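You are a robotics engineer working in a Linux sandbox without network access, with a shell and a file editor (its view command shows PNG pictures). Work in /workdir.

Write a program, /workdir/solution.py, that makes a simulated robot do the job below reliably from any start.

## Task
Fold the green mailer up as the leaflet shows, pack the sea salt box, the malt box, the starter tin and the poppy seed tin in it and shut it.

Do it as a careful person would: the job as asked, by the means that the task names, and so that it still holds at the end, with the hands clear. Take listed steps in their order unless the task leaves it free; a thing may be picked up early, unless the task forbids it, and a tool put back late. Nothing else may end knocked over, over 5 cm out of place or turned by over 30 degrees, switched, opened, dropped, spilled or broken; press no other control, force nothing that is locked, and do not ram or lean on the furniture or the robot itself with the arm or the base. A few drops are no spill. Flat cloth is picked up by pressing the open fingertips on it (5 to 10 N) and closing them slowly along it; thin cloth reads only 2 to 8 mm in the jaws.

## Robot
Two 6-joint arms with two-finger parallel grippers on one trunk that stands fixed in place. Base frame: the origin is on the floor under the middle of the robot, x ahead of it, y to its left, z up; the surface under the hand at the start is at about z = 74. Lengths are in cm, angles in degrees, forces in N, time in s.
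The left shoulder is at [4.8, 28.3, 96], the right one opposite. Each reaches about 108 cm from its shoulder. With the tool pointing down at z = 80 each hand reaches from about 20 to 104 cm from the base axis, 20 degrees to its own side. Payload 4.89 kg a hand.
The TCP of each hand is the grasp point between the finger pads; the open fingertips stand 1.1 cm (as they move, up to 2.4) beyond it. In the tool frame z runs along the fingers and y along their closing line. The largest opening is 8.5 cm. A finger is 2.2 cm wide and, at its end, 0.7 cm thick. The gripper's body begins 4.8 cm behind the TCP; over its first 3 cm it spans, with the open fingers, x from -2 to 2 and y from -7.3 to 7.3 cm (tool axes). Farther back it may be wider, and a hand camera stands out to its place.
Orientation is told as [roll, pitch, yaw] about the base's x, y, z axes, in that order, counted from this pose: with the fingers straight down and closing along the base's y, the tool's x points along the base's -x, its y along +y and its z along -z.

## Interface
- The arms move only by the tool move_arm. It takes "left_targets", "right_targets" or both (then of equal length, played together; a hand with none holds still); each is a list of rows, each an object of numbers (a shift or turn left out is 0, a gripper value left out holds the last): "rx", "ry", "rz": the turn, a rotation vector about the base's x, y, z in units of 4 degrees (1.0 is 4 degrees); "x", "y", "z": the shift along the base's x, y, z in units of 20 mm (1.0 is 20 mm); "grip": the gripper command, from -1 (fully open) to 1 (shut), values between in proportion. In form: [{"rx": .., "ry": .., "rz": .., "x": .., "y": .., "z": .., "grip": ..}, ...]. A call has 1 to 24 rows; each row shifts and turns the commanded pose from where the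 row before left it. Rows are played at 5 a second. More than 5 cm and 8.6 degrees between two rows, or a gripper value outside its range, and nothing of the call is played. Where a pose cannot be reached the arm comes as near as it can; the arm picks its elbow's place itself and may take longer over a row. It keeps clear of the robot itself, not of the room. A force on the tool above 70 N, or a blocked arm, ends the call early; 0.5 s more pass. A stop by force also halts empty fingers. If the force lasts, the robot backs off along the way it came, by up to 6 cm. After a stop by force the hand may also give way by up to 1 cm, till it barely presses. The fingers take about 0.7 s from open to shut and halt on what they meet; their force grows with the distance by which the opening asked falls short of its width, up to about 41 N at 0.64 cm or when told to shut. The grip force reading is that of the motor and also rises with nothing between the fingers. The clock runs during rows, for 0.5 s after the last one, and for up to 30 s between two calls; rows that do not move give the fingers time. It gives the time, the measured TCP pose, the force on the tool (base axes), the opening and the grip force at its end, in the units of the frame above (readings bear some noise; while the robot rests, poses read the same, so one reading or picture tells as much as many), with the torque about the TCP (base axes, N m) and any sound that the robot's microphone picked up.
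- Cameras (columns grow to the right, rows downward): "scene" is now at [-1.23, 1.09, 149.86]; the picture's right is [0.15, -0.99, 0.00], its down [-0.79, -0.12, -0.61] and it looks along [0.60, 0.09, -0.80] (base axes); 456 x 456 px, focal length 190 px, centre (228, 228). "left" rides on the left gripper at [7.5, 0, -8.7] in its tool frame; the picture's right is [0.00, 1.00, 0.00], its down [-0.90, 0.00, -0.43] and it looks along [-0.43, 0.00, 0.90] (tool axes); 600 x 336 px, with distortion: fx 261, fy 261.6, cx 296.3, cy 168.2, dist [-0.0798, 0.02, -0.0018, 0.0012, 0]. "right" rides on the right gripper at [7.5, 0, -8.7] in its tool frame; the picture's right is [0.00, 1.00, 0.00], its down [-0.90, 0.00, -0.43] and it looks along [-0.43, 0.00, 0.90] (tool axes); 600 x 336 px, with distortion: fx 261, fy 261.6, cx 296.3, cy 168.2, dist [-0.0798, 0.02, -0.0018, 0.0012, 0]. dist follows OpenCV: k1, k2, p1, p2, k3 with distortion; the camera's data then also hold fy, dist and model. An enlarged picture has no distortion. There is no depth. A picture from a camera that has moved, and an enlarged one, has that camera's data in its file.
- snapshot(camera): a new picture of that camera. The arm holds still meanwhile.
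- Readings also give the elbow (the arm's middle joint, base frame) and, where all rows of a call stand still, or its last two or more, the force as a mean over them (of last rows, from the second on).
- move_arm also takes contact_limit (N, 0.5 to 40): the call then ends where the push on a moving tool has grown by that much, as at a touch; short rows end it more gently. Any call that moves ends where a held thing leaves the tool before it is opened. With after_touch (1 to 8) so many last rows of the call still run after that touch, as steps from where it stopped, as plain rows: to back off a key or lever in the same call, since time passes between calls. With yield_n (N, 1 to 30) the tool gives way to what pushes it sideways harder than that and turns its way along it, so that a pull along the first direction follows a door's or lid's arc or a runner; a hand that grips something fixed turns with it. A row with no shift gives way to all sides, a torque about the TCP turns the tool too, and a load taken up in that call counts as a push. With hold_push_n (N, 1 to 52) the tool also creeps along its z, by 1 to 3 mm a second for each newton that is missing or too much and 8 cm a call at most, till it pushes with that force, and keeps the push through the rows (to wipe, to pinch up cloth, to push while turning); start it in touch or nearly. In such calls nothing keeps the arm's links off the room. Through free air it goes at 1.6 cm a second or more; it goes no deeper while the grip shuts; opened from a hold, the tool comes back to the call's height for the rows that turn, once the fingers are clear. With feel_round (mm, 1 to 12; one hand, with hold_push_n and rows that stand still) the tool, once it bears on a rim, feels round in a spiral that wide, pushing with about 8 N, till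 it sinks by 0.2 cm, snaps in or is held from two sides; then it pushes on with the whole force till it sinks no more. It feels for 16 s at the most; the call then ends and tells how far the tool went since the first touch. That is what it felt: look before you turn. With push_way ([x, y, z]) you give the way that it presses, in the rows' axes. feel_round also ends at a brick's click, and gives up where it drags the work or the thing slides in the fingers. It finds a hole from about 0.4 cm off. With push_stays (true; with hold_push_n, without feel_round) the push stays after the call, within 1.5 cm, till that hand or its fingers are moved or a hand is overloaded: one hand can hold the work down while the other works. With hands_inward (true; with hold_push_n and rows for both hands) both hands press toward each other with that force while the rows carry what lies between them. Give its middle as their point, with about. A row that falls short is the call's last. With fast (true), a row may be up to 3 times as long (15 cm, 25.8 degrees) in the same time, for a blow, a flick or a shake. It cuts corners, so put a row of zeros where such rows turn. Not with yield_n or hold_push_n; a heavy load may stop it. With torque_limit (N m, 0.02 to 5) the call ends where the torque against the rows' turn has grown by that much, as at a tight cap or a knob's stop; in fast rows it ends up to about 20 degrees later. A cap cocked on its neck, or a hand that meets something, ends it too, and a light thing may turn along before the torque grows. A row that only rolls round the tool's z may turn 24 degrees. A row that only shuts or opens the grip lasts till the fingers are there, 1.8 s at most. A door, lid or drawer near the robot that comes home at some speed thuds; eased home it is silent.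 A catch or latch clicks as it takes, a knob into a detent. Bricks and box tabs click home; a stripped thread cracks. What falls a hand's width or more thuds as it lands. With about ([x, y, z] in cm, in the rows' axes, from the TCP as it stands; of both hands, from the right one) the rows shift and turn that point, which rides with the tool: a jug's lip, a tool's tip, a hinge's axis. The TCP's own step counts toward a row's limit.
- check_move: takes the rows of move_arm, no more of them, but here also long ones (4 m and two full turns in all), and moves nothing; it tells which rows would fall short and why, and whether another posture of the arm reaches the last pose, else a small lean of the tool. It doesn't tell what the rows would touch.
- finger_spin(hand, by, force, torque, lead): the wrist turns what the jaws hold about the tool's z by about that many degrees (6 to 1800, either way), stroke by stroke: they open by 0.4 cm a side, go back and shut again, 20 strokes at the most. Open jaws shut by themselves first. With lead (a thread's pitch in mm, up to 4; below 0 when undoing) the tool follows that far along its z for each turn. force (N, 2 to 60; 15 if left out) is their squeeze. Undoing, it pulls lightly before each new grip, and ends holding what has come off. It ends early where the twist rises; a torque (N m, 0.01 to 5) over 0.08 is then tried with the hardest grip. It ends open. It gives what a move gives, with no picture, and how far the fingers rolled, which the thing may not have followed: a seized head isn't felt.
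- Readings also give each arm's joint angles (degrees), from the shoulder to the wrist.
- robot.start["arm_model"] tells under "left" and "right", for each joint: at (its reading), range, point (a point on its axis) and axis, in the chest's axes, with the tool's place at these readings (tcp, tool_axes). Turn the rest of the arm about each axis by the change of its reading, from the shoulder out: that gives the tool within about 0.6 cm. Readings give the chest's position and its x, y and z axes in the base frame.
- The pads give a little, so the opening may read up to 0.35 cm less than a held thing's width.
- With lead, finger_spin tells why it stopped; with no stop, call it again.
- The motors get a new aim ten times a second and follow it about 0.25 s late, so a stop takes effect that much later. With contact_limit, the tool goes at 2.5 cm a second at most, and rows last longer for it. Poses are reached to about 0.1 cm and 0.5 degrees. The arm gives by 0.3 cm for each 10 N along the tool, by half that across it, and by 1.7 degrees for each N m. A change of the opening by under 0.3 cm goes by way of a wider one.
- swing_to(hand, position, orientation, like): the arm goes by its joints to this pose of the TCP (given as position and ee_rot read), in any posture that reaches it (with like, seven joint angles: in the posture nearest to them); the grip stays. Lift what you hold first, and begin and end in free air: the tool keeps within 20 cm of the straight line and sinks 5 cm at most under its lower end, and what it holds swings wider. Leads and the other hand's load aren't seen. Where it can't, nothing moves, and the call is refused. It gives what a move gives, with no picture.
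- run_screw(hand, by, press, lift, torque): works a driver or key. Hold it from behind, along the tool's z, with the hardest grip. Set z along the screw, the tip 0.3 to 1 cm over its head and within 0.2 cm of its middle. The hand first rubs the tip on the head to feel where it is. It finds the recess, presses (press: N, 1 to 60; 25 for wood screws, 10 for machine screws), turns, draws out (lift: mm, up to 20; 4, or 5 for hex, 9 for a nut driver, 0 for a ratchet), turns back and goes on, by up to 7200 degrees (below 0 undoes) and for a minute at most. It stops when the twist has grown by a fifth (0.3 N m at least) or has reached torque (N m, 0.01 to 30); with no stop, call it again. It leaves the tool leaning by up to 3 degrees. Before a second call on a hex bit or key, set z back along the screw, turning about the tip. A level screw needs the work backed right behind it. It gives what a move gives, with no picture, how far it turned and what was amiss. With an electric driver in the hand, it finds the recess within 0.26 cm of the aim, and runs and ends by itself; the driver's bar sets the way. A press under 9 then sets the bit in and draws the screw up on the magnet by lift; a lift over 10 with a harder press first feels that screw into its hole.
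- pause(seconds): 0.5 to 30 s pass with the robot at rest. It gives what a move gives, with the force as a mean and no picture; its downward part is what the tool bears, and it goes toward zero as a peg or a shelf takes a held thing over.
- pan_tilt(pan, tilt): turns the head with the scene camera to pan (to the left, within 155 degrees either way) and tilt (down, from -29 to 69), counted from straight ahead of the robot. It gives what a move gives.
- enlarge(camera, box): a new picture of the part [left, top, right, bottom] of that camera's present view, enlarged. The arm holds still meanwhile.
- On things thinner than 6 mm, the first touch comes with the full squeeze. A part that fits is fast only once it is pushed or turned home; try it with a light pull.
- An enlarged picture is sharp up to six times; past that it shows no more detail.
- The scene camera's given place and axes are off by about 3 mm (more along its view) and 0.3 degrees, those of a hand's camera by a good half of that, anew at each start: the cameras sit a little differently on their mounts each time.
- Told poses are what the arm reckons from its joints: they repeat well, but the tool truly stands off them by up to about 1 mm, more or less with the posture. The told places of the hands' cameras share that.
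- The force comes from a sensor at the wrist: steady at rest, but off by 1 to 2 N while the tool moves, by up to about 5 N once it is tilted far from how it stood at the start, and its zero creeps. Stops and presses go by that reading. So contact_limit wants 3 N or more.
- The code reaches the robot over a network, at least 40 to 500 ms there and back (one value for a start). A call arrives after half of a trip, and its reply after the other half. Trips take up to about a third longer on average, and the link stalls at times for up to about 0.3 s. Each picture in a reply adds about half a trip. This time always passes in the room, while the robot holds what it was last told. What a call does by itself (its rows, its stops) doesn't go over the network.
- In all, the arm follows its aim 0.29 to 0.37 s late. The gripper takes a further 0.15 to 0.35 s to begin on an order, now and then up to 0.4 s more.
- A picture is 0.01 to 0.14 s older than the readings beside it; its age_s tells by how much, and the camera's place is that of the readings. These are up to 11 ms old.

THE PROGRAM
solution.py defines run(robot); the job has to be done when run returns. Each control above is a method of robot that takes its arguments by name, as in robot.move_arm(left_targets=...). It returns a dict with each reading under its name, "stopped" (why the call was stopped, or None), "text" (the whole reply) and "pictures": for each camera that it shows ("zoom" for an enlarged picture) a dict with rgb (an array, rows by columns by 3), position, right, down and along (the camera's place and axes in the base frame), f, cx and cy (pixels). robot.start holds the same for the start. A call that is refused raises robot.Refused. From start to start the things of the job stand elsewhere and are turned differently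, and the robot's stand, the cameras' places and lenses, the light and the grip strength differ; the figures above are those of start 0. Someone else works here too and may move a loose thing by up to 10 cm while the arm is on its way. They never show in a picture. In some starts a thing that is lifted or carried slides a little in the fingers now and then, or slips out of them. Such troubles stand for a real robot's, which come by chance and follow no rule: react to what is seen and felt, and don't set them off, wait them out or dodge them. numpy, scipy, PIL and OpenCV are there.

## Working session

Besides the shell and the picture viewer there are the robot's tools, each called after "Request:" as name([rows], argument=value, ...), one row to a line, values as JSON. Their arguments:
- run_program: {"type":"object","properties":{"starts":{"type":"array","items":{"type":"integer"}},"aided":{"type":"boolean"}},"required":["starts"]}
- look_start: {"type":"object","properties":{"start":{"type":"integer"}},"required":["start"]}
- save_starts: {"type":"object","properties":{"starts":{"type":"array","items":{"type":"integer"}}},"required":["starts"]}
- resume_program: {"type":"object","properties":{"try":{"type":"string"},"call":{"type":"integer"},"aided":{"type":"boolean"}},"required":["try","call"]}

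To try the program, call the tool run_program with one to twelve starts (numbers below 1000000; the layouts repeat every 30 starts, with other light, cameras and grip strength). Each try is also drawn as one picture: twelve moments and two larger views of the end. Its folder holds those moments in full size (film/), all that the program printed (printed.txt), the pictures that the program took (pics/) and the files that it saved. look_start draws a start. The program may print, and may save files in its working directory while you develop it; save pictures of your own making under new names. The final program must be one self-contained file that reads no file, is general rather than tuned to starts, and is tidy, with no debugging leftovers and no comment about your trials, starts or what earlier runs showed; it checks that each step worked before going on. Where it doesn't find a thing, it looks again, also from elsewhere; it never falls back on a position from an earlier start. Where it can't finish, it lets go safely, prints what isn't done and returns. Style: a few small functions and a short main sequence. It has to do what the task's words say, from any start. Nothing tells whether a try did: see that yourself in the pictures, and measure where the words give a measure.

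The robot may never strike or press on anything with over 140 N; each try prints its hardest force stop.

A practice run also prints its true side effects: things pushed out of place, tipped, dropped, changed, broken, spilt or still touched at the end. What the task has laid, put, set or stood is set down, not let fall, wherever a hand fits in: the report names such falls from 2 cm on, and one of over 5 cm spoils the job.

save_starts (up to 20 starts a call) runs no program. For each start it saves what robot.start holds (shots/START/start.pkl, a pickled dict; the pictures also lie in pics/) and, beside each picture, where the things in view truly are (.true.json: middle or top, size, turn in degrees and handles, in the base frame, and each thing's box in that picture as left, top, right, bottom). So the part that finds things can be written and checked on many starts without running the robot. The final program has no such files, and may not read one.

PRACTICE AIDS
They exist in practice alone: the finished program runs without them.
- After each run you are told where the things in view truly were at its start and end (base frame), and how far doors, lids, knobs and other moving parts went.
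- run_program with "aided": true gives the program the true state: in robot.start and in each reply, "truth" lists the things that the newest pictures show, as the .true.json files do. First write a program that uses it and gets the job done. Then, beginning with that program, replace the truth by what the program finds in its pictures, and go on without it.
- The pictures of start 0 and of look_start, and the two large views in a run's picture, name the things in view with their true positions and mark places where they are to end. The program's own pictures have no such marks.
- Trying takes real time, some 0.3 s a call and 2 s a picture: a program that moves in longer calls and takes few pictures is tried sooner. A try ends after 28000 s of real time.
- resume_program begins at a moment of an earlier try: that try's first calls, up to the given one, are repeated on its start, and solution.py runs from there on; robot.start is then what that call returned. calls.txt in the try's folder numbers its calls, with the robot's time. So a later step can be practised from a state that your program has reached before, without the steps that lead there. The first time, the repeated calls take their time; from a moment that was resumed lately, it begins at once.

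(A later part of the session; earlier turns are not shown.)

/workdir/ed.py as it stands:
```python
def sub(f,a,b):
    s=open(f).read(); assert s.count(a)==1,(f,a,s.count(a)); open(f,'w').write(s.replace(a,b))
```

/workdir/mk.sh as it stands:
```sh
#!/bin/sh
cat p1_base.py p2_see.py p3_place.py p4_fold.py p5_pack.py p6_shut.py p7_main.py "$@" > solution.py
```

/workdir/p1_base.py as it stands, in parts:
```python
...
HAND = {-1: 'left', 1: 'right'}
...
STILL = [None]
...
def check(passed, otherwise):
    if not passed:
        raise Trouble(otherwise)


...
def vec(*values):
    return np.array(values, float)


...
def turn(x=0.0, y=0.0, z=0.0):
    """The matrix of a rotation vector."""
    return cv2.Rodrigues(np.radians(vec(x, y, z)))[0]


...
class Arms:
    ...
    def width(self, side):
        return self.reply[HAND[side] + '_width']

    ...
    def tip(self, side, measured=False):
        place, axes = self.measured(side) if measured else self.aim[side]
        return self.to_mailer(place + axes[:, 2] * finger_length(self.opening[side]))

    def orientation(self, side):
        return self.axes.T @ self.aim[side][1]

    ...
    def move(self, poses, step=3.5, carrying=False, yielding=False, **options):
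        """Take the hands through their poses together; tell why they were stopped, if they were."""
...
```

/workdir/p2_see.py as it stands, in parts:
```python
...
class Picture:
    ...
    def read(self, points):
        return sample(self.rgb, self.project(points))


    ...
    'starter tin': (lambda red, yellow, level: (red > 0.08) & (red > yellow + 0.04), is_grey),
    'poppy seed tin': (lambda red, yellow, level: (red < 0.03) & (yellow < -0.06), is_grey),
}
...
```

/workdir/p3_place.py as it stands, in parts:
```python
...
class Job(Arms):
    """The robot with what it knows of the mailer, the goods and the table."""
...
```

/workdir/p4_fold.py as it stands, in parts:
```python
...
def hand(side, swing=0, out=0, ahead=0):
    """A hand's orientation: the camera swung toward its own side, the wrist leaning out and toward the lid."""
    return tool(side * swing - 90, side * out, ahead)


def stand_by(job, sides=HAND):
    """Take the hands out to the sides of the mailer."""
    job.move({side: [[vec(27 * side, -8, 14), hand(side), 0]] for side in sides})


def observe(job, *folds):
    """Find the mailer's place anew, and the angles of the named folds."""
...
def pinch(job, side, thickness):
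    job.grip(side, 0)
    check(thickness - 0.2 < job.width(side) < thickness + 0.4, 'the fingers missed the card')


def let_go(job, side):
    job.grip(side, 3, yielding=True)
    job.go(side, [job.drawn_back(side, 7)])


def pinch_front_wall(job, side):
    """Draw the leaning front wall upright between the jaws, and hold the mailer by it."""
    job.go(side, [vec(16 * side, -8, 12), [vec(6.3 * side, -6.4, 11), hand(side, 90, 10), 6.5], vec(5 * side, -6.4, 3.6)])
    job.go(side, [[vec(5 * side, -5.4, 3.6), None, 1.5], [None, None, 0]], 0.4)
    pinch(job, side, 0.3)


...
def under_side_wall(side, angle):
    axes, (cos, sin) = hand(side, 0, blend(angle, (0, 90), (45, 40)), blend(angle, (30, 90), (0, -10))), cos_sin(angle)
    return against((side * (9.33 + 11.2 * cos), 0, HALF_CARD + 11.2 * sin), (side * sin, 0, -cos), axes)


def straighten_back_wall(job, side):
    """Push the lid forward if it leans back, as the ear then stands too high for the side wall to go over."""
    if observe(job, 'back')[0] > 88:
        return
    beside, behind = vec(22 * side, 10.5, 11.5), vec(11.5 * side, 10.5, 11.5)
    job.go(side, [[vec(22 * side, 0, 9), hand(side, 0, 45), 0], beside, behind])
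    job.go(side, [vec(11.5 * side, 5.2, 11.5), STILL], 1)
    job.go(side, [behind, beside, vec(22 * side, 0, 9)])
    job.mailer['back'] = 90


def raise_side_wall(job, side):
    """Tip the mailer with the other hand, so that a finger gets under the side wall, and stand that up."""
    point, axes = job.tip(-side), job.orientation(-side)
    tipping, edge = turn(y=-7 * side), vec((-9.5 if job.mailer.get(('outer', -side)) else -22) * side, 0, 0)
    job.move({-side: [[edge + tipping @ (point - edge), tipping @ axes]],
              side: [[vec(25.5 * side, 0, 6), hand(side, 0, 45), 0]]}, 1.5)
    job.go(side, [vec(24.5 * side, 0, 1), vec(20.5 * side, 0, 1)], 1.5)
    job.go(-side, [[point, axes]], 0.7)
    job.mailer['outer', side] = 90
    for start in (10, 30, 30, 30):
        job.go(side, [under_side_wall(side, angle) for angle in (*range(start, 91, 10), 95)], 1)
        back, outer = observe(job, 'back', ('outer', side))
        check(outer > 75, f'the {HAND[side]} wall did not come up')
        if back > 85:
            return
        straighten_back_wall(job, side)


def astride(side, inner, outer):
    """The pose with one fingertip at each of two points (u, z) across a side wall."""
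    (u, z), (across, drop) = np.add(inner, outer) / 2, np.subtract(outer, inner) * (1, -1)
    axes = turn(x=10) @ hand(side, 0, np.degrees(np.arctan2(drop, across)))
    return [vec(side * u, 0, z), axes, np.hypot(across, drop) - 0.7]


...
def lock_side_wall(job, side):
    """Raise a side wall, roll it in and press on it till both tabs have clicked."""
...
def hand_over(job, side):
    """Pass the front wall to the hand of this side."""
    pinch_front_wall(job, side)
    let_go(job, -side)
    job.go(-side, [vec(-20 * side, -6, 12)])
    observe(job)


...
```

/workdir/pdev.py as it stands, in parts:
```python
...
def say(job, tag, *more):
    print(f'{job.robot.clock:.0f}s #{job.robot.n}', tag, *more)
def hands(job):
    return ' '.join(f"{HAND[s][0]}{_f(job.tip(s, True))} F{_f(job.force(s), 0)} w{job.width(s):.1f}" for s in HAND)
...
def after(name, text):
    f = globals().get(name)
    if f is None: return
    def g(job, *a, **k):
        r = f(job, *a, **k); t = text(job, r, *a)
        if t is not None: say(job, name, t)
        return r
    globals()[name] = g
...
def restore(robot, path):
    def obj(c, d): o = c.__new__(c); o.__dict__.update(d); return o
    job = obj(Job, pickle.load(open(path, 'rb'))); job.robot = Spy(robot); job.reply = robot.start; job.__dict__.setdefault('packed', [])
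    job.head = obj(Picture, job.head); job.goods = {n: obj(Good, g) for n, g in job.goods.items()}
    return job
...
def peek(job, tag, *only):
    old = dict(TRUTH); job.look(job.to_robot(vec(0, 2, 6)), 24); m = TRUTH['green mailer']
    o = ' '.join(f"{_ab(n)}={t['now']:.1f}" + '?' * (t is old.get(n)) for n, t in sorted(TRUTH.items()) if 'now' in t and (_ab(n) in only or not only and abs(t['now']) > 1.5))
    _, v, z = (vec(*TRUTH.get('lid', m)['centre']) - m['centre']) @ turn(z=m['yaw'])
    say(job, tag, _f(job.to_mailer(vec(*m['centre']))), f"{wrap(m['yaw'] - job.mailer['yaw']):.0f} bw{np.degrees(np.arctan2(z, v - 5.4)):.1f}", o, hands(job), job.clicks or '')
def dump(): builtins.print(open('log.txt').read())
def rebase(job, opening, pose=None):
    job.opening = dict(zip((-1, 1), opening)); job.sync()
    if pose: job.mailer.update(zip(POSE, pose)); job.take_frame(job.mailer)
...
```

```bash
cd /workdir && python3 - <<'EOF'
from ed import sub
sub('p2_see.py', "(red < 0.03) & (yellow < -0.06)", "(red < 0.05) & (yellow < -0.03)")
s = open('p4_fold.py').read()
a, b = s.index('def raise_side_wall'), s.index('def astride')
s = s[:a] + '''def get_under_side_wall(job, side):
    """Tip the mailer with the other hand, so that a finger gets under the side wall."""
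    point, axes = job.tip(-side), job.orientation(-side)
    tipping, edge = turn(y=-7 * side), vec((-9.5 if job.mailer.get(('outer', -side)) else -22) * side, 0, 0)
    job.move({-side: [[edge + tipping @ (point - edge), tipping @ axes]],
              side: [[vec(25.5 * side, 0, 6), hand(side, 0, 45), 0]]}, 1.5)
    job.go(side, [vec(24.5 * side, 0, 1)], 1.5)
    job.go(side, [vec(20.5 * side, 0, 1)], 0.5, contact_limit=6)
    slipped = job.go(-side, [[point, axes]], 0.5, contact_limit=12) or job.width(-side) < 0.1
    if slipped:
        let_go(job, -side)
        pinch_front_wall(job, -side)


def raise_side_wall(job, side):
    """Stand the side wall up on a finger, with the back wall upright beside it."""
    is_up = False
    for _ in range(6):
        straighten_back_wall(job, side)
        if not is_up:
            get_under_side_wall(job, side)
        job.go(side, [under_side_wall(side, angle) for angle in (*range(30 if is_up else 10, 91, 10), 95)], 1)
        job.mailer['outer', side] = 90
        back, outer = observe(job, 'back', ('outer', side))
        is_up = outer > 75
        if is_up and back > 85:
            return
    check(is_up, f'the {HAND[side]} wall did not come up')


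''' + s[b:]
open('p4_fold.py', 'w').write(s)
sub('p4_fold.py', """    straighten_back_wall(job, side)
    raise_side_wall(job, side)
    job.clicks = 0
""", """    raise_side_wall(job, side)
    job.clicks = 0
""")
sub('pdev.py', "job.__dict__.setdefault('packed', [])", "job.__dict__.setdefault('packed', []); job.__dict__.setdefault('gains', dict.fromkeys(('scene', 'left', 'right'), np.ones(3)))")
EOF
cat > main.py <<'EOF'
def run(robot):
    job = restore(robot, '/workdir/runs/092_start162/job_hand-1.pkl')
    rebase(job, (0, 0))
    job.mailer.update({('back ear', 1): 82, ('front ear', 1): 87, 'back': 82})
    go, state = job.go, {'n': 0}
    def forced(side, poses, step=3.5, **options):
        if options.get('contact_limit') == 12 and step == 0.5:
            state['n'] += 1
            if state['n'] == 3:
                go(side, [[None, None, 1.2], STILL, STILL, STILL, [None, None, 0], STILL, STILL, STILL], yielding=True)
                peek(job, 'forced slip', 'FW')
        r = go(side, poses, step, **options)
        if 'contact_limit' in options and step == 0.5: say(job, 'limit', options['contact_limit'], bool(r), hands(job))
        return r
    job.go = forced
    try:
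        lock_side_wall(job, 1); hand_over(job, 1); lock_side_wall(job, -1); let_go(job, 1); stand_by(job); peek(job, 'end')
    except Trouble as t: say(job, 'TROUBLE', t)
    dump()
EOF
./mk.sh pdev.py main.py; python3 -c "import solution"
```

```text
(no output)
```

Request:
resume_program(try="092_start162", call=182, aided=true)

```text
start 162: the program crashed; ended at 421 s after 37 calls; force stops 0; side effects: kit box front is still touched; picture: runs/098_start162/film.png
truly, at the start (base frame, cm): green mailer middle [75.8, -6.8, 74.1], turned -73.0 degrees; sea salt box middle [90.3, 31.8, 74.9], turned -17.0 degrees; green mailer inside top [76.2, -6.7, 74.3], turned -73.0 degrees; malt box middle [93.1, -22.8, 74.9], turned -101.0 degrees; starter tin middle [86.2, 21.4, 74.9], turned 146.0 degrees; poppy seed tin middle [104.4, -22.3, 74.9], turned 45.0 degrees; green mailer right front ear middle [71.3, -20.1, 74.1], turned to -0.0 degrees (shut 90.0, open 0.0); blue handle middle [75.9, 41.0, 77.0], turned 0.0 degrees; green mailer front wall middle [67.8, -9.3, 74.1], turned to 0.0 degrees (shut 90.0, open 0.0); yellow handle middle [74.9, 49.5, 77.0], turned 0.0 degrees; green mailer right wall top middle [80.6, -21.8, 74.1], turned to 0.0 degrees (shut 90.0, open 0.0); green mailer right inner wall middle [81.6, -25.0, 74.1], turned to 0.0 degrees (shut 90.0, open 0.0); green mailer left inner wall middle [70.1, 11.5, 74.1], turned to 0.0 degrees (shut 90.0, open 0.0); green mailer right outer wall middle [79.6, -18.6, 74.1], turned to -0.0 degrees (shut 90.0, open 0.0); red handle middle [85.9, 40.0, 77.0], turned 0.0 degrees; green mailer left wall top middle [71.1, 8.3, 74.1], turned to 0.0 degrees (shut 90.0, open 0.0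)
truly, at the end (base frame, cm): green mailer middle [77.0, -4.5, 74.2], turned -90.0 degrees; sea salt box middle [90.3, 31.8, 74.9], turned -17.0 degrees; green mailer inside top [77.4, -4.5, 74.4], turned -90.0 degrees; malt box middle [89.5, -31.4, 74.9], turned -180.0 degrees; starter tin middle [86.2, 21.4, 74.9], turned 146.0 degrees; green mailer right front ear middle [74.0, -13.6, 77.2], turned to 89.5 degrees (shut 90.0, open 0.0); green mailer front wall middle [71.6, -4.6, 77.3], turned to 88.6 degrees (shut 90.0, open 0.0); green mailer right wall top middle [77.2, -13.6, 80.4], turned to 81.3 degrees (shut 90.0, open 0.0); green mailer right inner wall middle [77.1, -13.2, 77.4], turned to 98.0 degrees (shut 90.0, open 0.0); green mailer right outer wall middle [77.1, -13.9, 77.3], turned to 89.6 degrees (shut 90.0, open 0.0); green mailer right back ear middle [80.3, -13.5, 77.2], turned to 89.4 degrees (shut 90.0, open 0.0); green mailer back wall middle [82.6, -4.5, 77.2], turned to 86.3 degrees (shut 90.0, open 0.0); green mailer right lid wing middle [83.3, -14.9, 85.5], turned to 1.1 degrees (shut 90.0, open 0.0); green mailer lid middle [83.2, -4.5, 85.5], turned to 0.9 degrees (shut 90.0, open 0.0); green mailer left front ear middle [73.9, 4.6, 77.2], turned to 87.0 degrees (shut 90.0, open 0.0); green mailer left inner wall middle [76.9, 14.6, 74.3], turned to 0.5 degrees (shut 90.0, open 0.0)
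truly, parts that move: green mailer right front ear turns from 90 (shut) to 0 (open) degrees: -0 at the start, -0 to 167 on the way, 89.5 at the end; green mailer front wall turns from 90 (shut) to 0 (open) degrees: 0 at the start, -2.9 to 90.2 on the way, 88.6 at the end; green mailer right wall top turns from 90 (shut) to 0 (open) degrees: 0 at the start, -0.2 to 98.7 on the way, 81.3 at the end; green mailer right inner wall turns from 90 (shut) to 0 (open) degrees: 0 at the start, -0.1 to 107.9 on the way, 98 at the end; green mailer left inner wall turns from 90 (shut) to 0 (open) degrees: 0 at the start, 0 to 0.7 on the way, 0.5 at the end; green mailer right outer wall turns from 90 (shut) to 0 (open) degrees: -0 at the start, -0 to 90.3 on the way, 89.6 at the end; green mailer left wall top turns from 90 (shut) to 0 (open) degrees: 0 at the start, -0.6 to 0.1 on the way, -0.4 at the end; green mailer back wall turns from 90 (shut) to 0 (open) degrees: -0 at the start, -0.3 to 160.1 on the way, 86.3 at the end
Traceback (most recent call last):
  File "solution.py", line 1572, in run
    lock_side_wall(job, 1); hand_over(job, 1); lock_side_wall(job, -1); let_go(job, 1); stand_by(job); peek(job, 'end')
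                            ~~~~~~~~~^^^^^^^^
  File "solution.py", line 1500, in g
    r = f(job, *a, **k); t = text(job, r, *a)
                             ~~~~^^^^^^^^^^^^
  File "solution.py", line 1525, in <lambda>
    after('hand_over', lambda j, r, s: save(j, f'hand{s}'))
                                       ~~~~^^^^^^^^^^^^^^^
  File "solution.py", line 1532, in save
    pickle.dump(d, open(f'job_{tag}.pkl', 'wb')); say(job, 'SAVED', tag)
    ~~~~~~~~~~~^^^^^^^^^^^^^^^^^^^^^^^^^^^^^^^^^
AttributeError: Can't get local object 'run.<locals>.forced'
```

```bash
cd /workdir && sed -i 's/    job.go = forced/    Job.go = lambda self, *a, **k: forced(*a, **k)/' main.py && ./mk.sh pdev.py main.py
```

```text
(no output)
```

Request:
resume_program(try="092_start162", call=182, aided=true)

```text
start 162: the program ran to its end; ended at 472 s after 63 calls; force stops 0; side effects: none; picture: runs/099_start162/film.png
truly, at the start (base frame, cm): green mailer middle [75.8, -6.8, 74.1], turned -73.0 degrees; sea salt box middle [90.3, 31.8, 74.9], turned -17.0 degrees; green mailer inside top [76.2, -6.7, 74.3], turned -73.0 degrees; malt box middle [93.1, -22.8, 74.9], turned -101.0 degrees; starter tin middle [86.2, 21.4, 74.9], turned 146.0 degrees; poppy seed tin middle [104.4, -22.3, 74.9], turned 45.0 degrees; green mailer right front ear middle [71.3, -20.1, 74.1], turned to -0.0 degrees (shut 90.0, open 0.0); blue handle middle [75.9, 41.0, 77.0], turned 0.0 degrees; green mailer front wall middle [67.8, -9.3, 74.1], turned to 0.0 degrees (shut 90.0, open 0.0); yellow handle middle [74.9, 49.5, 77.0], turned 0.0 degrees; green mailer right wall top middle [80.6, -21.8, 74.1], turned to 0.0 degrees (shut 90.0, open 0.0); green mailer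 right inner wall middle [81.6, -25.0, 74.1], turned to 0.0 degrees (shut 90.0, open 0.0); green mailer left inner wall middle [70.1, 11.5, 74.1], turned to 0.0 degrees (shut 90.0, open 0.0); green mailer right outer wall middle [79.6, -18.6, 74.1], turned to -0.0 degrees (shut 90.0, open 0.0); red handle middle [85.9, 40.0, 77.0], turned 0.0 degrees; green mailer left wall top middle [71.1, 8.3, 74.1], turned to 0.0 degrees (shut 90.0, open 0.0)
truly, at the end (base frame, cm): green mailer middle [76.9, -4.6, 74.1], turned -89.0 degrees; green mailer inside top [77.3, -4.6, 74.3], turned -89.0 degrees; malt box middle [89.5, -31.4, 74.9], turned -180.0 degrees; starter tin middle [86.2, 21.4, 74.9], turned 146.0 degrees; poppy seed tin middle [104.4, -22.3, 74.9], turned 45.0 degrees; green mailer left lid wing middle [82.1, 5.9, 85.5], turned to 1.1 degrees (shut 90.0, open 0.0); green mailer left wall top middle [76.8, 4.4, 80.3], turned to 85.9 degrees (shut 90.0, open 0.0); green mailer right lid wing middle [82.3, -15.0, 85.5], turned to 1.0 degrees (shut 90.0, open 0.0); green mailer right wall top middle [77.0, -13.7, 80.3], turned to 80.6 degrees (shut 90.0, open 0.0); green mailer left front ear middle [73.7, 4.3, 77.1], turned to 89.5 degrees (shut 90.0, open 0.0); green mailer right front ear middle [73.9, -13.7, 77.1], turned to 89.5 degrees (shut 90.0, open 0.0); green mailer left outer wall middle [76.8, 4.7, 77.2], turned to 89.6 degrees (shut 90.0, open 0.0); green mailer right outer wall middle [77.0, -14.0, 77.2], turned to 89.6 degrees (shut 90.0, open 0.0); green mailer left inner wall middle [76.8, 4.0, 77.3], turned to 93.4 degrees (shut 90.0, open 0.0); blue handle middle [75.9, 41.0, 77.0], turned 0.0 degrees; green mailer right inner wall middle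 [77.0, -13.3, 77.4], turned to 98.6 degrees (shut 90.0, open 0.0)
truly, parts that move: green mailer right front ear turns from 90 (shut) to 0 (open) degrees: -0 at the start, -0 to 89.8 on the way, 89.5 at the end; green mailer front wall turns from 90 (shut) to 0 (open) degrees: 0 at the start, 0 to 90.3 on the way, 89.2 at the end; green mailer right wall top turns from 90 (shut) to 0 (open) degrees: 0 at the start, -0.1 to 98.9 on the way, 80.6 at the end; green mailer right inner wall turns from 90 (shut) to 0 (open) degrees: 0 at the start, -0.1 to 109.8 on the way, 98.6 at the end; green mailer left inner wall turns from 90 (shut) to 0 (open) degrees: 0 at the start, 0 to 99.2 on the way, 93.4 at the end; green mailer right outer wall turns from 90 (shut) to 0 (open) degrees: -0 at the start, -0 to 90.3 on the way, 89.6 at the end; green mailer left wall top turns from 90 (shut) to 0 (open) degrees: 0 at the start, -0.4 to 99.1 on the way, 85.9 at the end; green mailer left front ear turns from 90 (shut) to 0 (open) degrees: 87.1 at the start, 87 to 90 on the way, 89.5 at the end
0s #1 observe [76.7 -4.5 -88.8] e[0.1 0.1]0 back=82/81
349s #7 limit 6 True l[-5.6 -5.5 5.8] F[-2 -0 -0] w0.3 r[21.5 0.0 1.1] F[1 -1 1] w0.0
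351s #8 limit 12 False l[-4.8 -5.4 3.9] F[-3 -0 4] w0.3 r[21.4 -0.0 1.1] F[1 -2 1] w0.0
356s #10 observe [76.9 -4.5 -89.2] e[0.1 0.2]-0 back=88/87 RO=0/1
356s #11 observe [76.9 -4.5 -89.2] e[0.1 0.2]-0 back=88/87
371s #17 limit 6 False l[-5.4 -5.7 5.8] F[0 0 -0] w0.3 r[20.5 -0.0 1.0] F[0 -2 0] w0.0
372s #18 limit 12 False l[-4.8 -5.6 3.9] F[-2 -0 3] w0.3 r[20.5 -0.0 1.0] F[1 -1 0] w0.0
377s #20 observe [76.8 -4.5 -89.1] e[0.1 0.1]-0 back=88/90 RO=98/90
394s #27 sprung_open False err [0.11 0.14] -0.1 | BW=86 FW=89 LBE=82 LFE=87 RBE=90 RFE=90 RIW=103 ROW=90 RWT=76
400s #30 press_wall_top clicks 2
414s #37 observe [77.1 -4.6 -89.2] e[0.2 0.2]-0
414s #37 SAVED hand1
414s #38 observe [77.0 -4.6 -89.4] e[0.2 0.1]-0 back=87/86
430s #44 limit 6 False l[-20.5 0.0 1.0] F[-1 3 -1] w0.0 r[5.6 -5.5 4.1] F[0 -1 0] w0.3
433s #46 forced slip [0.1 -0.0 1.2] 0 bw86.6 FW=88.0 l[-20.5 0.0 1.0] F[-1 3 -2] w0.0 r[5.6 -5.5 4.2] F[0 -0 2] w0.3 2
435s #47 limit 12 False l[-20.5 0.0 1.0] F[-1 3 -2] w0.0 r[5.1 -5.5 3.6] F[1 -0 4] w0.3
440s #49 observe [77.0 -4.8 -90.5] e[0.2 0.1]-1 back=91/91 LO=97/89
   stop: stopped in row 24 (left hand): the held thing left the tool
458s #56 sprung_open False err [0.17 0.06] -1.5 | BW=90 FW=89 LBE=90 LFE=90 LIW=98 LOW=90 LWT=82 RBE=90 RFE=90 RIW=99 ROW=90 RWT=81
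464s #59 press_wall_top clicks 2
472s #63 end [-0.2 -0.1 0.1] 1 bw90.5 BW=90.0? FW=89.2? LBE=89.5? LFE=89.5 LIW=93.4 LOW=89.6 LWT=85.9 RBE=89.5? RFE=89.5 RIW=98.6? ROW=89.6 RWT=80.6 l[-27.1 -8.0 14.0] F[-0 -1 0] w0.0 r[26.9 -8.0 14.0] F[-1 -1 -0] w0.0 2
```

```bash
cd /workdir && cat > main.py <<'EOF'
def run(robot):
    job = restore(robot, '/workdir/runs/092_start162/job_hand-1.pkl')
    rebase(job, (0, 0))
    job.mailer.update({('back ear', 1): 82, ('front ear', 1): 87, 'back': 82})
    go, state = job.go, {'n': 0}
    def forced(side, poses, step=3.5, **options):
        r = go(side, poses, step, **options)
        if options.get('contact_limit') == 12 and step == 0.5:
            state['n'] += 1
            if state['n'] >= 2: say(job, 'forcing'); return 'forced'
        return r
    Job.go = lambda self, *a, **k: forced(*a, **k)
    after('pinch_front_wall', lambda j, r, s: peek(j, 'pinched', 'FW', 'ROW', 'LOW'))
    try:
        lock_side_wall(job, 1); hand_over(job, 1); lock_side_wall(job, -1); let_go(job, 1); stand_by(job); peek(job, 'end')
    except Trouble as t: say(job, 'TROUBLE', t, hands(job))
    dump()
EOF
./mk.sh pdev.py main.py
```

```text
(no output)
```

Request:
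resume_program(try="092_start162", call=182, aided=true)

```text
start 162: the program ran to its end; ended at 524 s after 84 calls; force stops 0; side effects: kit box front is still touched; picture: runs/100_start162/film.png
truly, at the start (base frame, cm): green mailer middle [75.8, -6.8, 74.1], turned -73.0 degrees; sea salt box middle [90.3, 31.8, 74.9], turned -17.0 degrees; green mailer inside top [76.2, -6.7, 74.3], turned -73.0 degrees; malt box middle [93.1, -22.8, 74.9], turned -101.0 degrees; starter tin middle [86.2, 21.4, 74.9], turned 146.0 degrees; poppy seed tin middle [104.4, -22.3, 74.9], turned 45.0 degrees; green mailer right front ear middle [71.3, -20.1, 74.1], turned to -0.0 degrees (shut 90.0, open 0.0); blue handle middle [75.9, 41.0, 77.0], turned 0.0 degrees; green mailer front wall middle [67.8, -9.3, 74.1], turned to 0.0 degrees (shut 90.0, open 0.0); yellow handle middle [74.9, 49.5, 77.0], turned 0.0 degrees; green mailer right wall top middle [80.6, -21.8, 74.1], turned to 0.0 degrees (shut 90.0, open 0.0); green mailer right inner wall middle [81.6, -25.0, 74.1], turned to 0.0 degrees (shut 90.0, open 0.0); green mailer left inner wall middle [70.1, 11.5, 74.1], turned to 0.0 degrees (shut 90.0, open 0.0); green mailer right outer wall middle [79.6, -18.6, 74.1], turned to -0.0 degrees (shut 90.0, open 0.0); red handle middle [85.9, 40.0, 77.0], turned 0.0 degrees; green mailer left wall top middle [71.1, 8.3, 74.1], turned to 0.0 degrees (shut 90.0, open 0.0)
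truly, at the end (base frame, cm): green mailer middle [81.5, 6.3, 74.1], turned -87.0 degrees; sea salt box middle [90.3, 31.8, 74.9], turned -17.0 degrees; green mailer inside top [81.9, 6.3, 74.3], turned -87.0 degrees; starter tin middle [91.2, 22.8, 74.9], turned 154.0 degrees; poppy seed tin middle [104.4, -22.3, 74.9], turned 45.0 degrees; green mailer front wall middle [75.4, 6.0, 77.1], turned to 76.5 degrees (shut 90.0, open 0.0); green mailer right inner wall middle [82.5, -12.8, 74.3], turned to 1.1 degrees (shut 90.0, open 0.0); green mailer left front ear middle [77.3, 15.2, 77.5], turned to 86.6 degrees (shut 90.0, open 0.0); green mailer right wall top middle [82.3, -9.5, 74.2], turned to 0.9 degrees (shut 90.0, open 0.0); green mailer left back ear middle [84.2, 15.8, 77.2], turned to 82.2 degrees (shut 90.0, open 0.0); green mailer right outer wall middle [82.1, -6.1, 74.2], turned to 0.1 degrees (shut 90.0, open 0.0); green mailer left outer wall middle [80.9, 18.7, 74.2], turned to 0.4 degrees (shut 90.0, open 0.0); green mailer back wall middle [87.0, 6.6, 77.2], turned to 87.3 degrees (shut 90.0, open 0.0); green mailer right front ear middle [78.2, -3.0, 77.5], turned to 86.2 degrees (shut 90.0, open 0.0); green mailer lid middle [87.3, 6.6, 85.5], turned to 0.9 degrees (shut 90.0, open 0.0); green mailer left lid wing middle [86.8, 17.0, 85.5], turned to 0.0 degrees (shut 90.0, open 0.0)
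truly, parts that move: green mailer right front ear turns from 90 (shut) to 0 (open) degrees: -0 at the start, -0 to 86.7 on the way, 86.2 at the end; green mailer front wall turns from 90 (shut) to 0 (open) degrees: 0 at the start, 0 to 90 on the way, 76.5 at the end; green mailer right wall top turns from 90 (shut) to 0 (open) degrees: 0 at the start, -0.1 to 6.8 on the way, 0.9 at the end; green mailer right inner wall turns from 90 (shut) to 0 (open) degrees: 0 at the start, -0.1 to 6 on the way, 1.1 at the end; green mailer left inner wall turns from 90 (shut) to 0 (open) degrees: 0 at the start, 0 to 0 on the way, 0 at the end; green mailer right outer wall turns from 90 (shut) to 0 (open) degrees: -0 at the start, -0 to 11.5 on the way, 0.1 at the end; green mailer left wall top turns from 90 (shut) to 0 (open) degrees: 0 at the start, -0.4 to 0.5 on the way, 0.5 at the end; green mailer left front ear turns from 90 (shut) to 0 (open) degrees: 87.1 at the start, 86.6 to 87.1 on the way, 86.6 at the end
524s #84 TROUBLE the fingers missed the card l[-5.1 -5.2 4.0] F[0 2 8] w0.8 r[20.5 0.0 1.0] F[1 -2 1] w0.0
0s #1 observe [76.7 -4.5 -88.8] e[0.1 0.1]0 back=82/81
356s #10 observe [76.9 -4.5 -89.4] e[0.1 0.2]-0 back=88/86 RO=1/1
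356s #11 observe [76.9 -4.5 -89.4] e[0.1 0.2]-0 back=88/86
372s #18 forcing
387s #24 pinched [-2.1 1.0 0.1] 0 bw87.0 FW=79.4 LOW=0.5 ROW=3.5 l[-5.0 -5.3 4.0] F[-2 3 7] w0.6 r[20.6 -0.0 1.0] F[3 -1 1] w0.0 
392s #26 observe [78.0 -2.5 -88.9] e[0.1 0.1]0 back=88/87 RO=-1/0
392s #27 observe [78.0 -2.5 -88.9] e[0.1 0.1]0 back=88/87
409s #34 forcing
420s #40 pinched [-2.0 0.6 0.1] -0 bw87.5 FW=87.0 LOW=0.5 ROW=0.1 l[-5.0 -5.1 4.2] F[-1 4 10] w0.3 r[20.5 -0.1 1.0] F[0 -2 1] w0.0 
425s #42 observe [78.5 -2.0 -89.1] e[1.6 0.0]-0 back=88/87 RO=1/0
425s #43 observe [78.4 -0.4 -89.1] e[-0.0 0.0]-0 back=88/87
442s #50 forcing
456s #56 pinched [-2.1 1.0 0.1] 1 bw87.5 FW=80.4 LOW=0.4 ROW=0.0 l[-5.1 -5.2 3.9] F[-0 3 6] w0.6 r[20.6 -0.0 1.0] F[0 -1 1] w0.0 
461s #58 observe [79.4 1.7 -88.2] e[0.0 0.0]-0 back=88/87 RO=-0/0
461s #59 observe [79.4 1.7 -88.2] e[0.0 0.0]-0 back=88/87
471s #63 forcing
486s #69 pinched [-2.3 0.8 0.1] 0 bw85.5 FW=81.9 LOW=0.4 ROW=0.2 l[-5.0 -5.2 3.9] F[0 2 6] w0.6 r[20.5 -0.1 1.0] F[0 -1 1] w0.0 
491s #71 observe [80.2 3.9 -87.9] e[0.1 0.0]0 back=86/85 RO=0/0
491s #72 observe [80.2 3.9 -87.9] e[0.1 0.0]0 back=86/85
509s #79 forcing
524s #84 TROUBLE the fingers missed the card l[-5.1 -5.2 4.0] F[0 2 8] w0.8 r[20.5 0.0 1.0] F[1 -2 1] w0.0
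```

```bash
cd /workdir && python3 - <<'EOF'
from ed import sub
sub('p4_fold.py', """    slipped = job.go(-side, [[point, axes]], 0.5, contact_limit=12) or job.width(-side) < 0.1
    if slipped:
        let_go(job, -side)
        pinch_front_wall(job, -side)
""", """    if job.go(-side, [[point, axes]], 0.5, contact_limit=12):  # the front wall has slid in the jaws
        job.go(-side, [[None, None, 0.5], STILL, STILL, [point, axes]], 0.5)
        pinch(job, -side, 0.3)
""")
EOF
sed -i "s/after('pinch_front_wall', lambda j, r, s:/after('get_under_side_wall', lambda j, r, s:/" main.py; ./mk.sh pdev.py main.py
```

```text
(no output)
```

Request:
resume_program(try="092_start162", call=182, aided=true)

```text
start 162: the program ran to its end; ended at 481 s after 68 calls; force stops 0; side effects: none; picture: runs/101_start162/film.png
truly, at the start (base frame, cm): green mailer middle [75.8, -6.8, 74.1], turned -73.0 degrees; sea salt box middle [90.3, 31.8, 74.9], turned -17.0 degrees; green mailer inside top [76.2, -6.7, 74.3], turned -73.0 degrees; malt box middle [93.1, -22.8, 74.9], turned -101.0 degrees; starter tin middle [86.2, 21.4, 74.9], turned 146.0 degrees; poppy seed tin middle [104.4, -22.3, 74.9], turned 45.0 degrees; green mailer right front ear middle [71.3, -20.1, 74.1], turned to -0.0 degrees (shut 90.0, open 0.0); blue handle middle [75.9, 41.0, 77.0], turned 0.0 degrees; green mailer front wall middle [67.8, -9.3, 74.1], turned to 0.0 degrees (shut 90.0, open 0.0); yellow handle middle [74.9, 49.5, 77.0], turned 0.0 degrees; green mailer right wall top middle [80.6, -21.8, 74.1], turned to 0.0 degrees (shut 90.0, open 0.0); green mailer right inner wall middle [81.6, -25.0, 74.1], turned to 0.0 degrees (shut 90.0, open 0.0);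 green mailer left inner wall middle [70.1, 11.5, 74.1], turned to 0.0 degrees (shut 90.0, open 0.0); green mailer right outer wall middle [79.6, -18.6, 74.1], turned to -0.0 degrees (shut 90.0, open 0.0); red handle middle [85.9, 40.0, 77.0], turned 0.0 degrees; green mailer left wall top middle [71.1, 8.3, 74.1], turned to 0.0 degrees (shut 90.0, open 0.0)
truly, at the end (base frame, cm): green mailer middle [77.0, -4.6, 74.1], turned -88.0 degrees; green mailer inside top [77.4, -4.6, 74.3], turned -88.0 degrees; malt box middle [89.5, -31.4, 74.9], turned -180.0 degrees; starter tin middle [86.2, 21.4, 74.9], turned 146.0 degrees; poppy seed tin middle [104.4, -22.3, 74.9], turned 45.0 degrees; green mailer left lid wing middle [81.9, 6.0, 85.5], turned to 1.1 degrees (shut 90.0, open 0.0); green mailer left wall top middle [76.7, 4.4, 80.3], turned to 80.8 degrees (shut 90.0, open 0.0); green mailer right lid wing middle [82.6, -14.9, 85.5], turned to 1.0 degrees (shut 90.0, open 0.0); green mailer right wall top middle [77.2, -13.6, 80.3], turned to 80.7 degrees (shut 90.0, open 0.0); green mailer left front ear middle [73.6, 4.3, 77.1], turned to 89.5 degrees (shut 90.0, open 0.0); green mailer right front ear middle [74.2, -13.7, 77.1], turned to 89.5 degrees (shut 90.0, open 0.0); green mailer left outer wall middle [76.7, 4.7, 77.2], turned to 89.6 degrees (shut 90.0, open 0.0); green mailer left inner wall middle [76.7, 4.0, 77.4], turned to 98.4 degrees (shut 90.0, open 0.0); green mailer right outer wall middle [77.2, -14.0, 77.2], turned to 89.6 degrees (shut 90.0, open 0.0); blue handle middle [75.9, 41.0, 77.0], turned 0.0 degrees; green mailer right inner wall middle [77.2, -13.2, 77.4], turned to 98.6 degrees (shut 90.0, open 0.0)
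truly, parts that move: green mailer right front ear turns from 90 (shut) to 0 (open) degrees: -0 at the start, -0 to 89.8 on the way, 89.5 at the end; green mailer front wall turns from 90 (shut) to 0 (open) degrees: 0 at the start, 0 to 90.1 on the way, 89 at the end; green mailer right wall top turns from 90 (shut) to 0 (open) degrees: 0 at the start, -0.1 to 99.1 on the way, 80.7 at the end; green mailer right inner wall turns from 90 (shut) to 0 (open) degrees: 0 at the start, -0.1 to 109.4 on the way, 98.6 at the end; green mailer left inner wall turns from 90 (shut) to 0 (open) degrees: 0 at the start, 0 to 109.2 on the way, 98.4 at the end; green mailer right outer wall turns from 90 (shut) to 0 (open) degrees: -0 at the start, -0 to 90.3 on the way, 89.6 at the end; green mailer left wall top turns from 90 (shut) to 0 (open) degrees: 0 at the start, -0.4 to 99.2 on the way, 80.8 at the end; green mailer left front ear turns from 90 (shut) to 0 (open) degrees: 87.1 at the start, 87 to 90 on the way, 89.5 at the end
0s #1 observe [76.7 -4.5 -88.7] e[0.1 0.1]0 back=82/81
351s #9 pinched [-0.1 0.1 0.3] 1 bw77.4 FW=89.1 LOW=0.6 ROW=1.5 l[-4.8 -5.4 4.0] F[-2 1 4] w0.3 r[21.3 0.0 1.0] F[0 -2 1] w0.0 
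356s #11 observe [77.0 -4.5 -89.3] e[0.1 0.2]-1 back=88/87 RO=1/1
356s #12 observe [77.0 -4.5 -89.3] e[0.1 0.2]-1 back=88/87
373s #19 forcing
376s #22 pinched [-0.0 -0.2 0.2] 1 bw90.0 FW=89.1 LOW=0.5 ROW=10.8 l[-4.8 -5.8 3.7] F[-1 1 1] w0.3 r[20.5 -0.0 1.0] F[0 -2 0] w0.0 
382s #24 observe [76.9 -4.5 -88.1] e[0.0 0.2]1 back=88/89 RO=98/90
398s #31 sprung_open False err [0.03 0.29] 0.9 | BW=86 FW=89 LBE=82 LFE=87 RBE=90 RFE=90 RIW=102 ROW=90 RWT=77
404s #34 press_wall_top clicks 2
419s #41 observe [77.2 -4.5 -88.2] e[0.2 0.2]-0
419s #41 SAVED hand1
419s #42 observe [77.1 -4.5 -88.4] e[0.1 0.1]-0 back=86/86
436s #49 forcing
440s #52 pinched [-0.0 -0.0 0.4] 0 bw85.8 FW=88.5 LOW=8.8 ROW=89.6 l[-20.5 0.0 1.0] F[-2 3 -1] w0.0 r[5.1 -5.5 3.6] F[0 1 2] w0.3 2
445s #54 observe [77.3 -4.8 -90.0] e[0.3 0.3]-2 back=91/91 LO=89/88
467s #61 sprung_open False err [0.24 0.29] -2.0 | BW=90 FW=89 LBE=90 LFE=90 LIW=104 LOW=90 LWT=76 RBE=90 RFE=90 RIW=99 ROW=90 RWT=81
473s #64 press_wall_top clicks 2
481s #68 end [-0.2 -0.3 0.1] 2 bw90.5 BW=90.0? FW=89.0? LBE=89.5? LFE=89.5 LIW=98.4 LOW=89.6 LWT=80.8 RBE=89.5? RFE=89.5 RIW=98.6? ROW=89.6 RWT=80.7 l[-27.1 -8.1 13.9] F[-0 -0 -0] w0.0 r[27.0 -8.0 13.9] F[-0 -1 1] w0.0 2
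```

```bash
cd /workdir && cat mk.sh && wc -l p*.py && ls runs | tail -5
```

```text
#!/bin/sh
cat p1_base.py p2_see.py p3_place.py p4_fold.py p5_pack.py p6_shut.py p7_main.py "$@" > solution.py
  191 p1_base.py
  312 p2_see.py
  460 p3_place.py
  284 p4_fold.py
   80 p5_pack.py
   98 p6_shut.py
   39 p7_main.py
   90 pdev.py
 1554 total
094_start162
098_start162
099_start162
100_start162
101_start162
```

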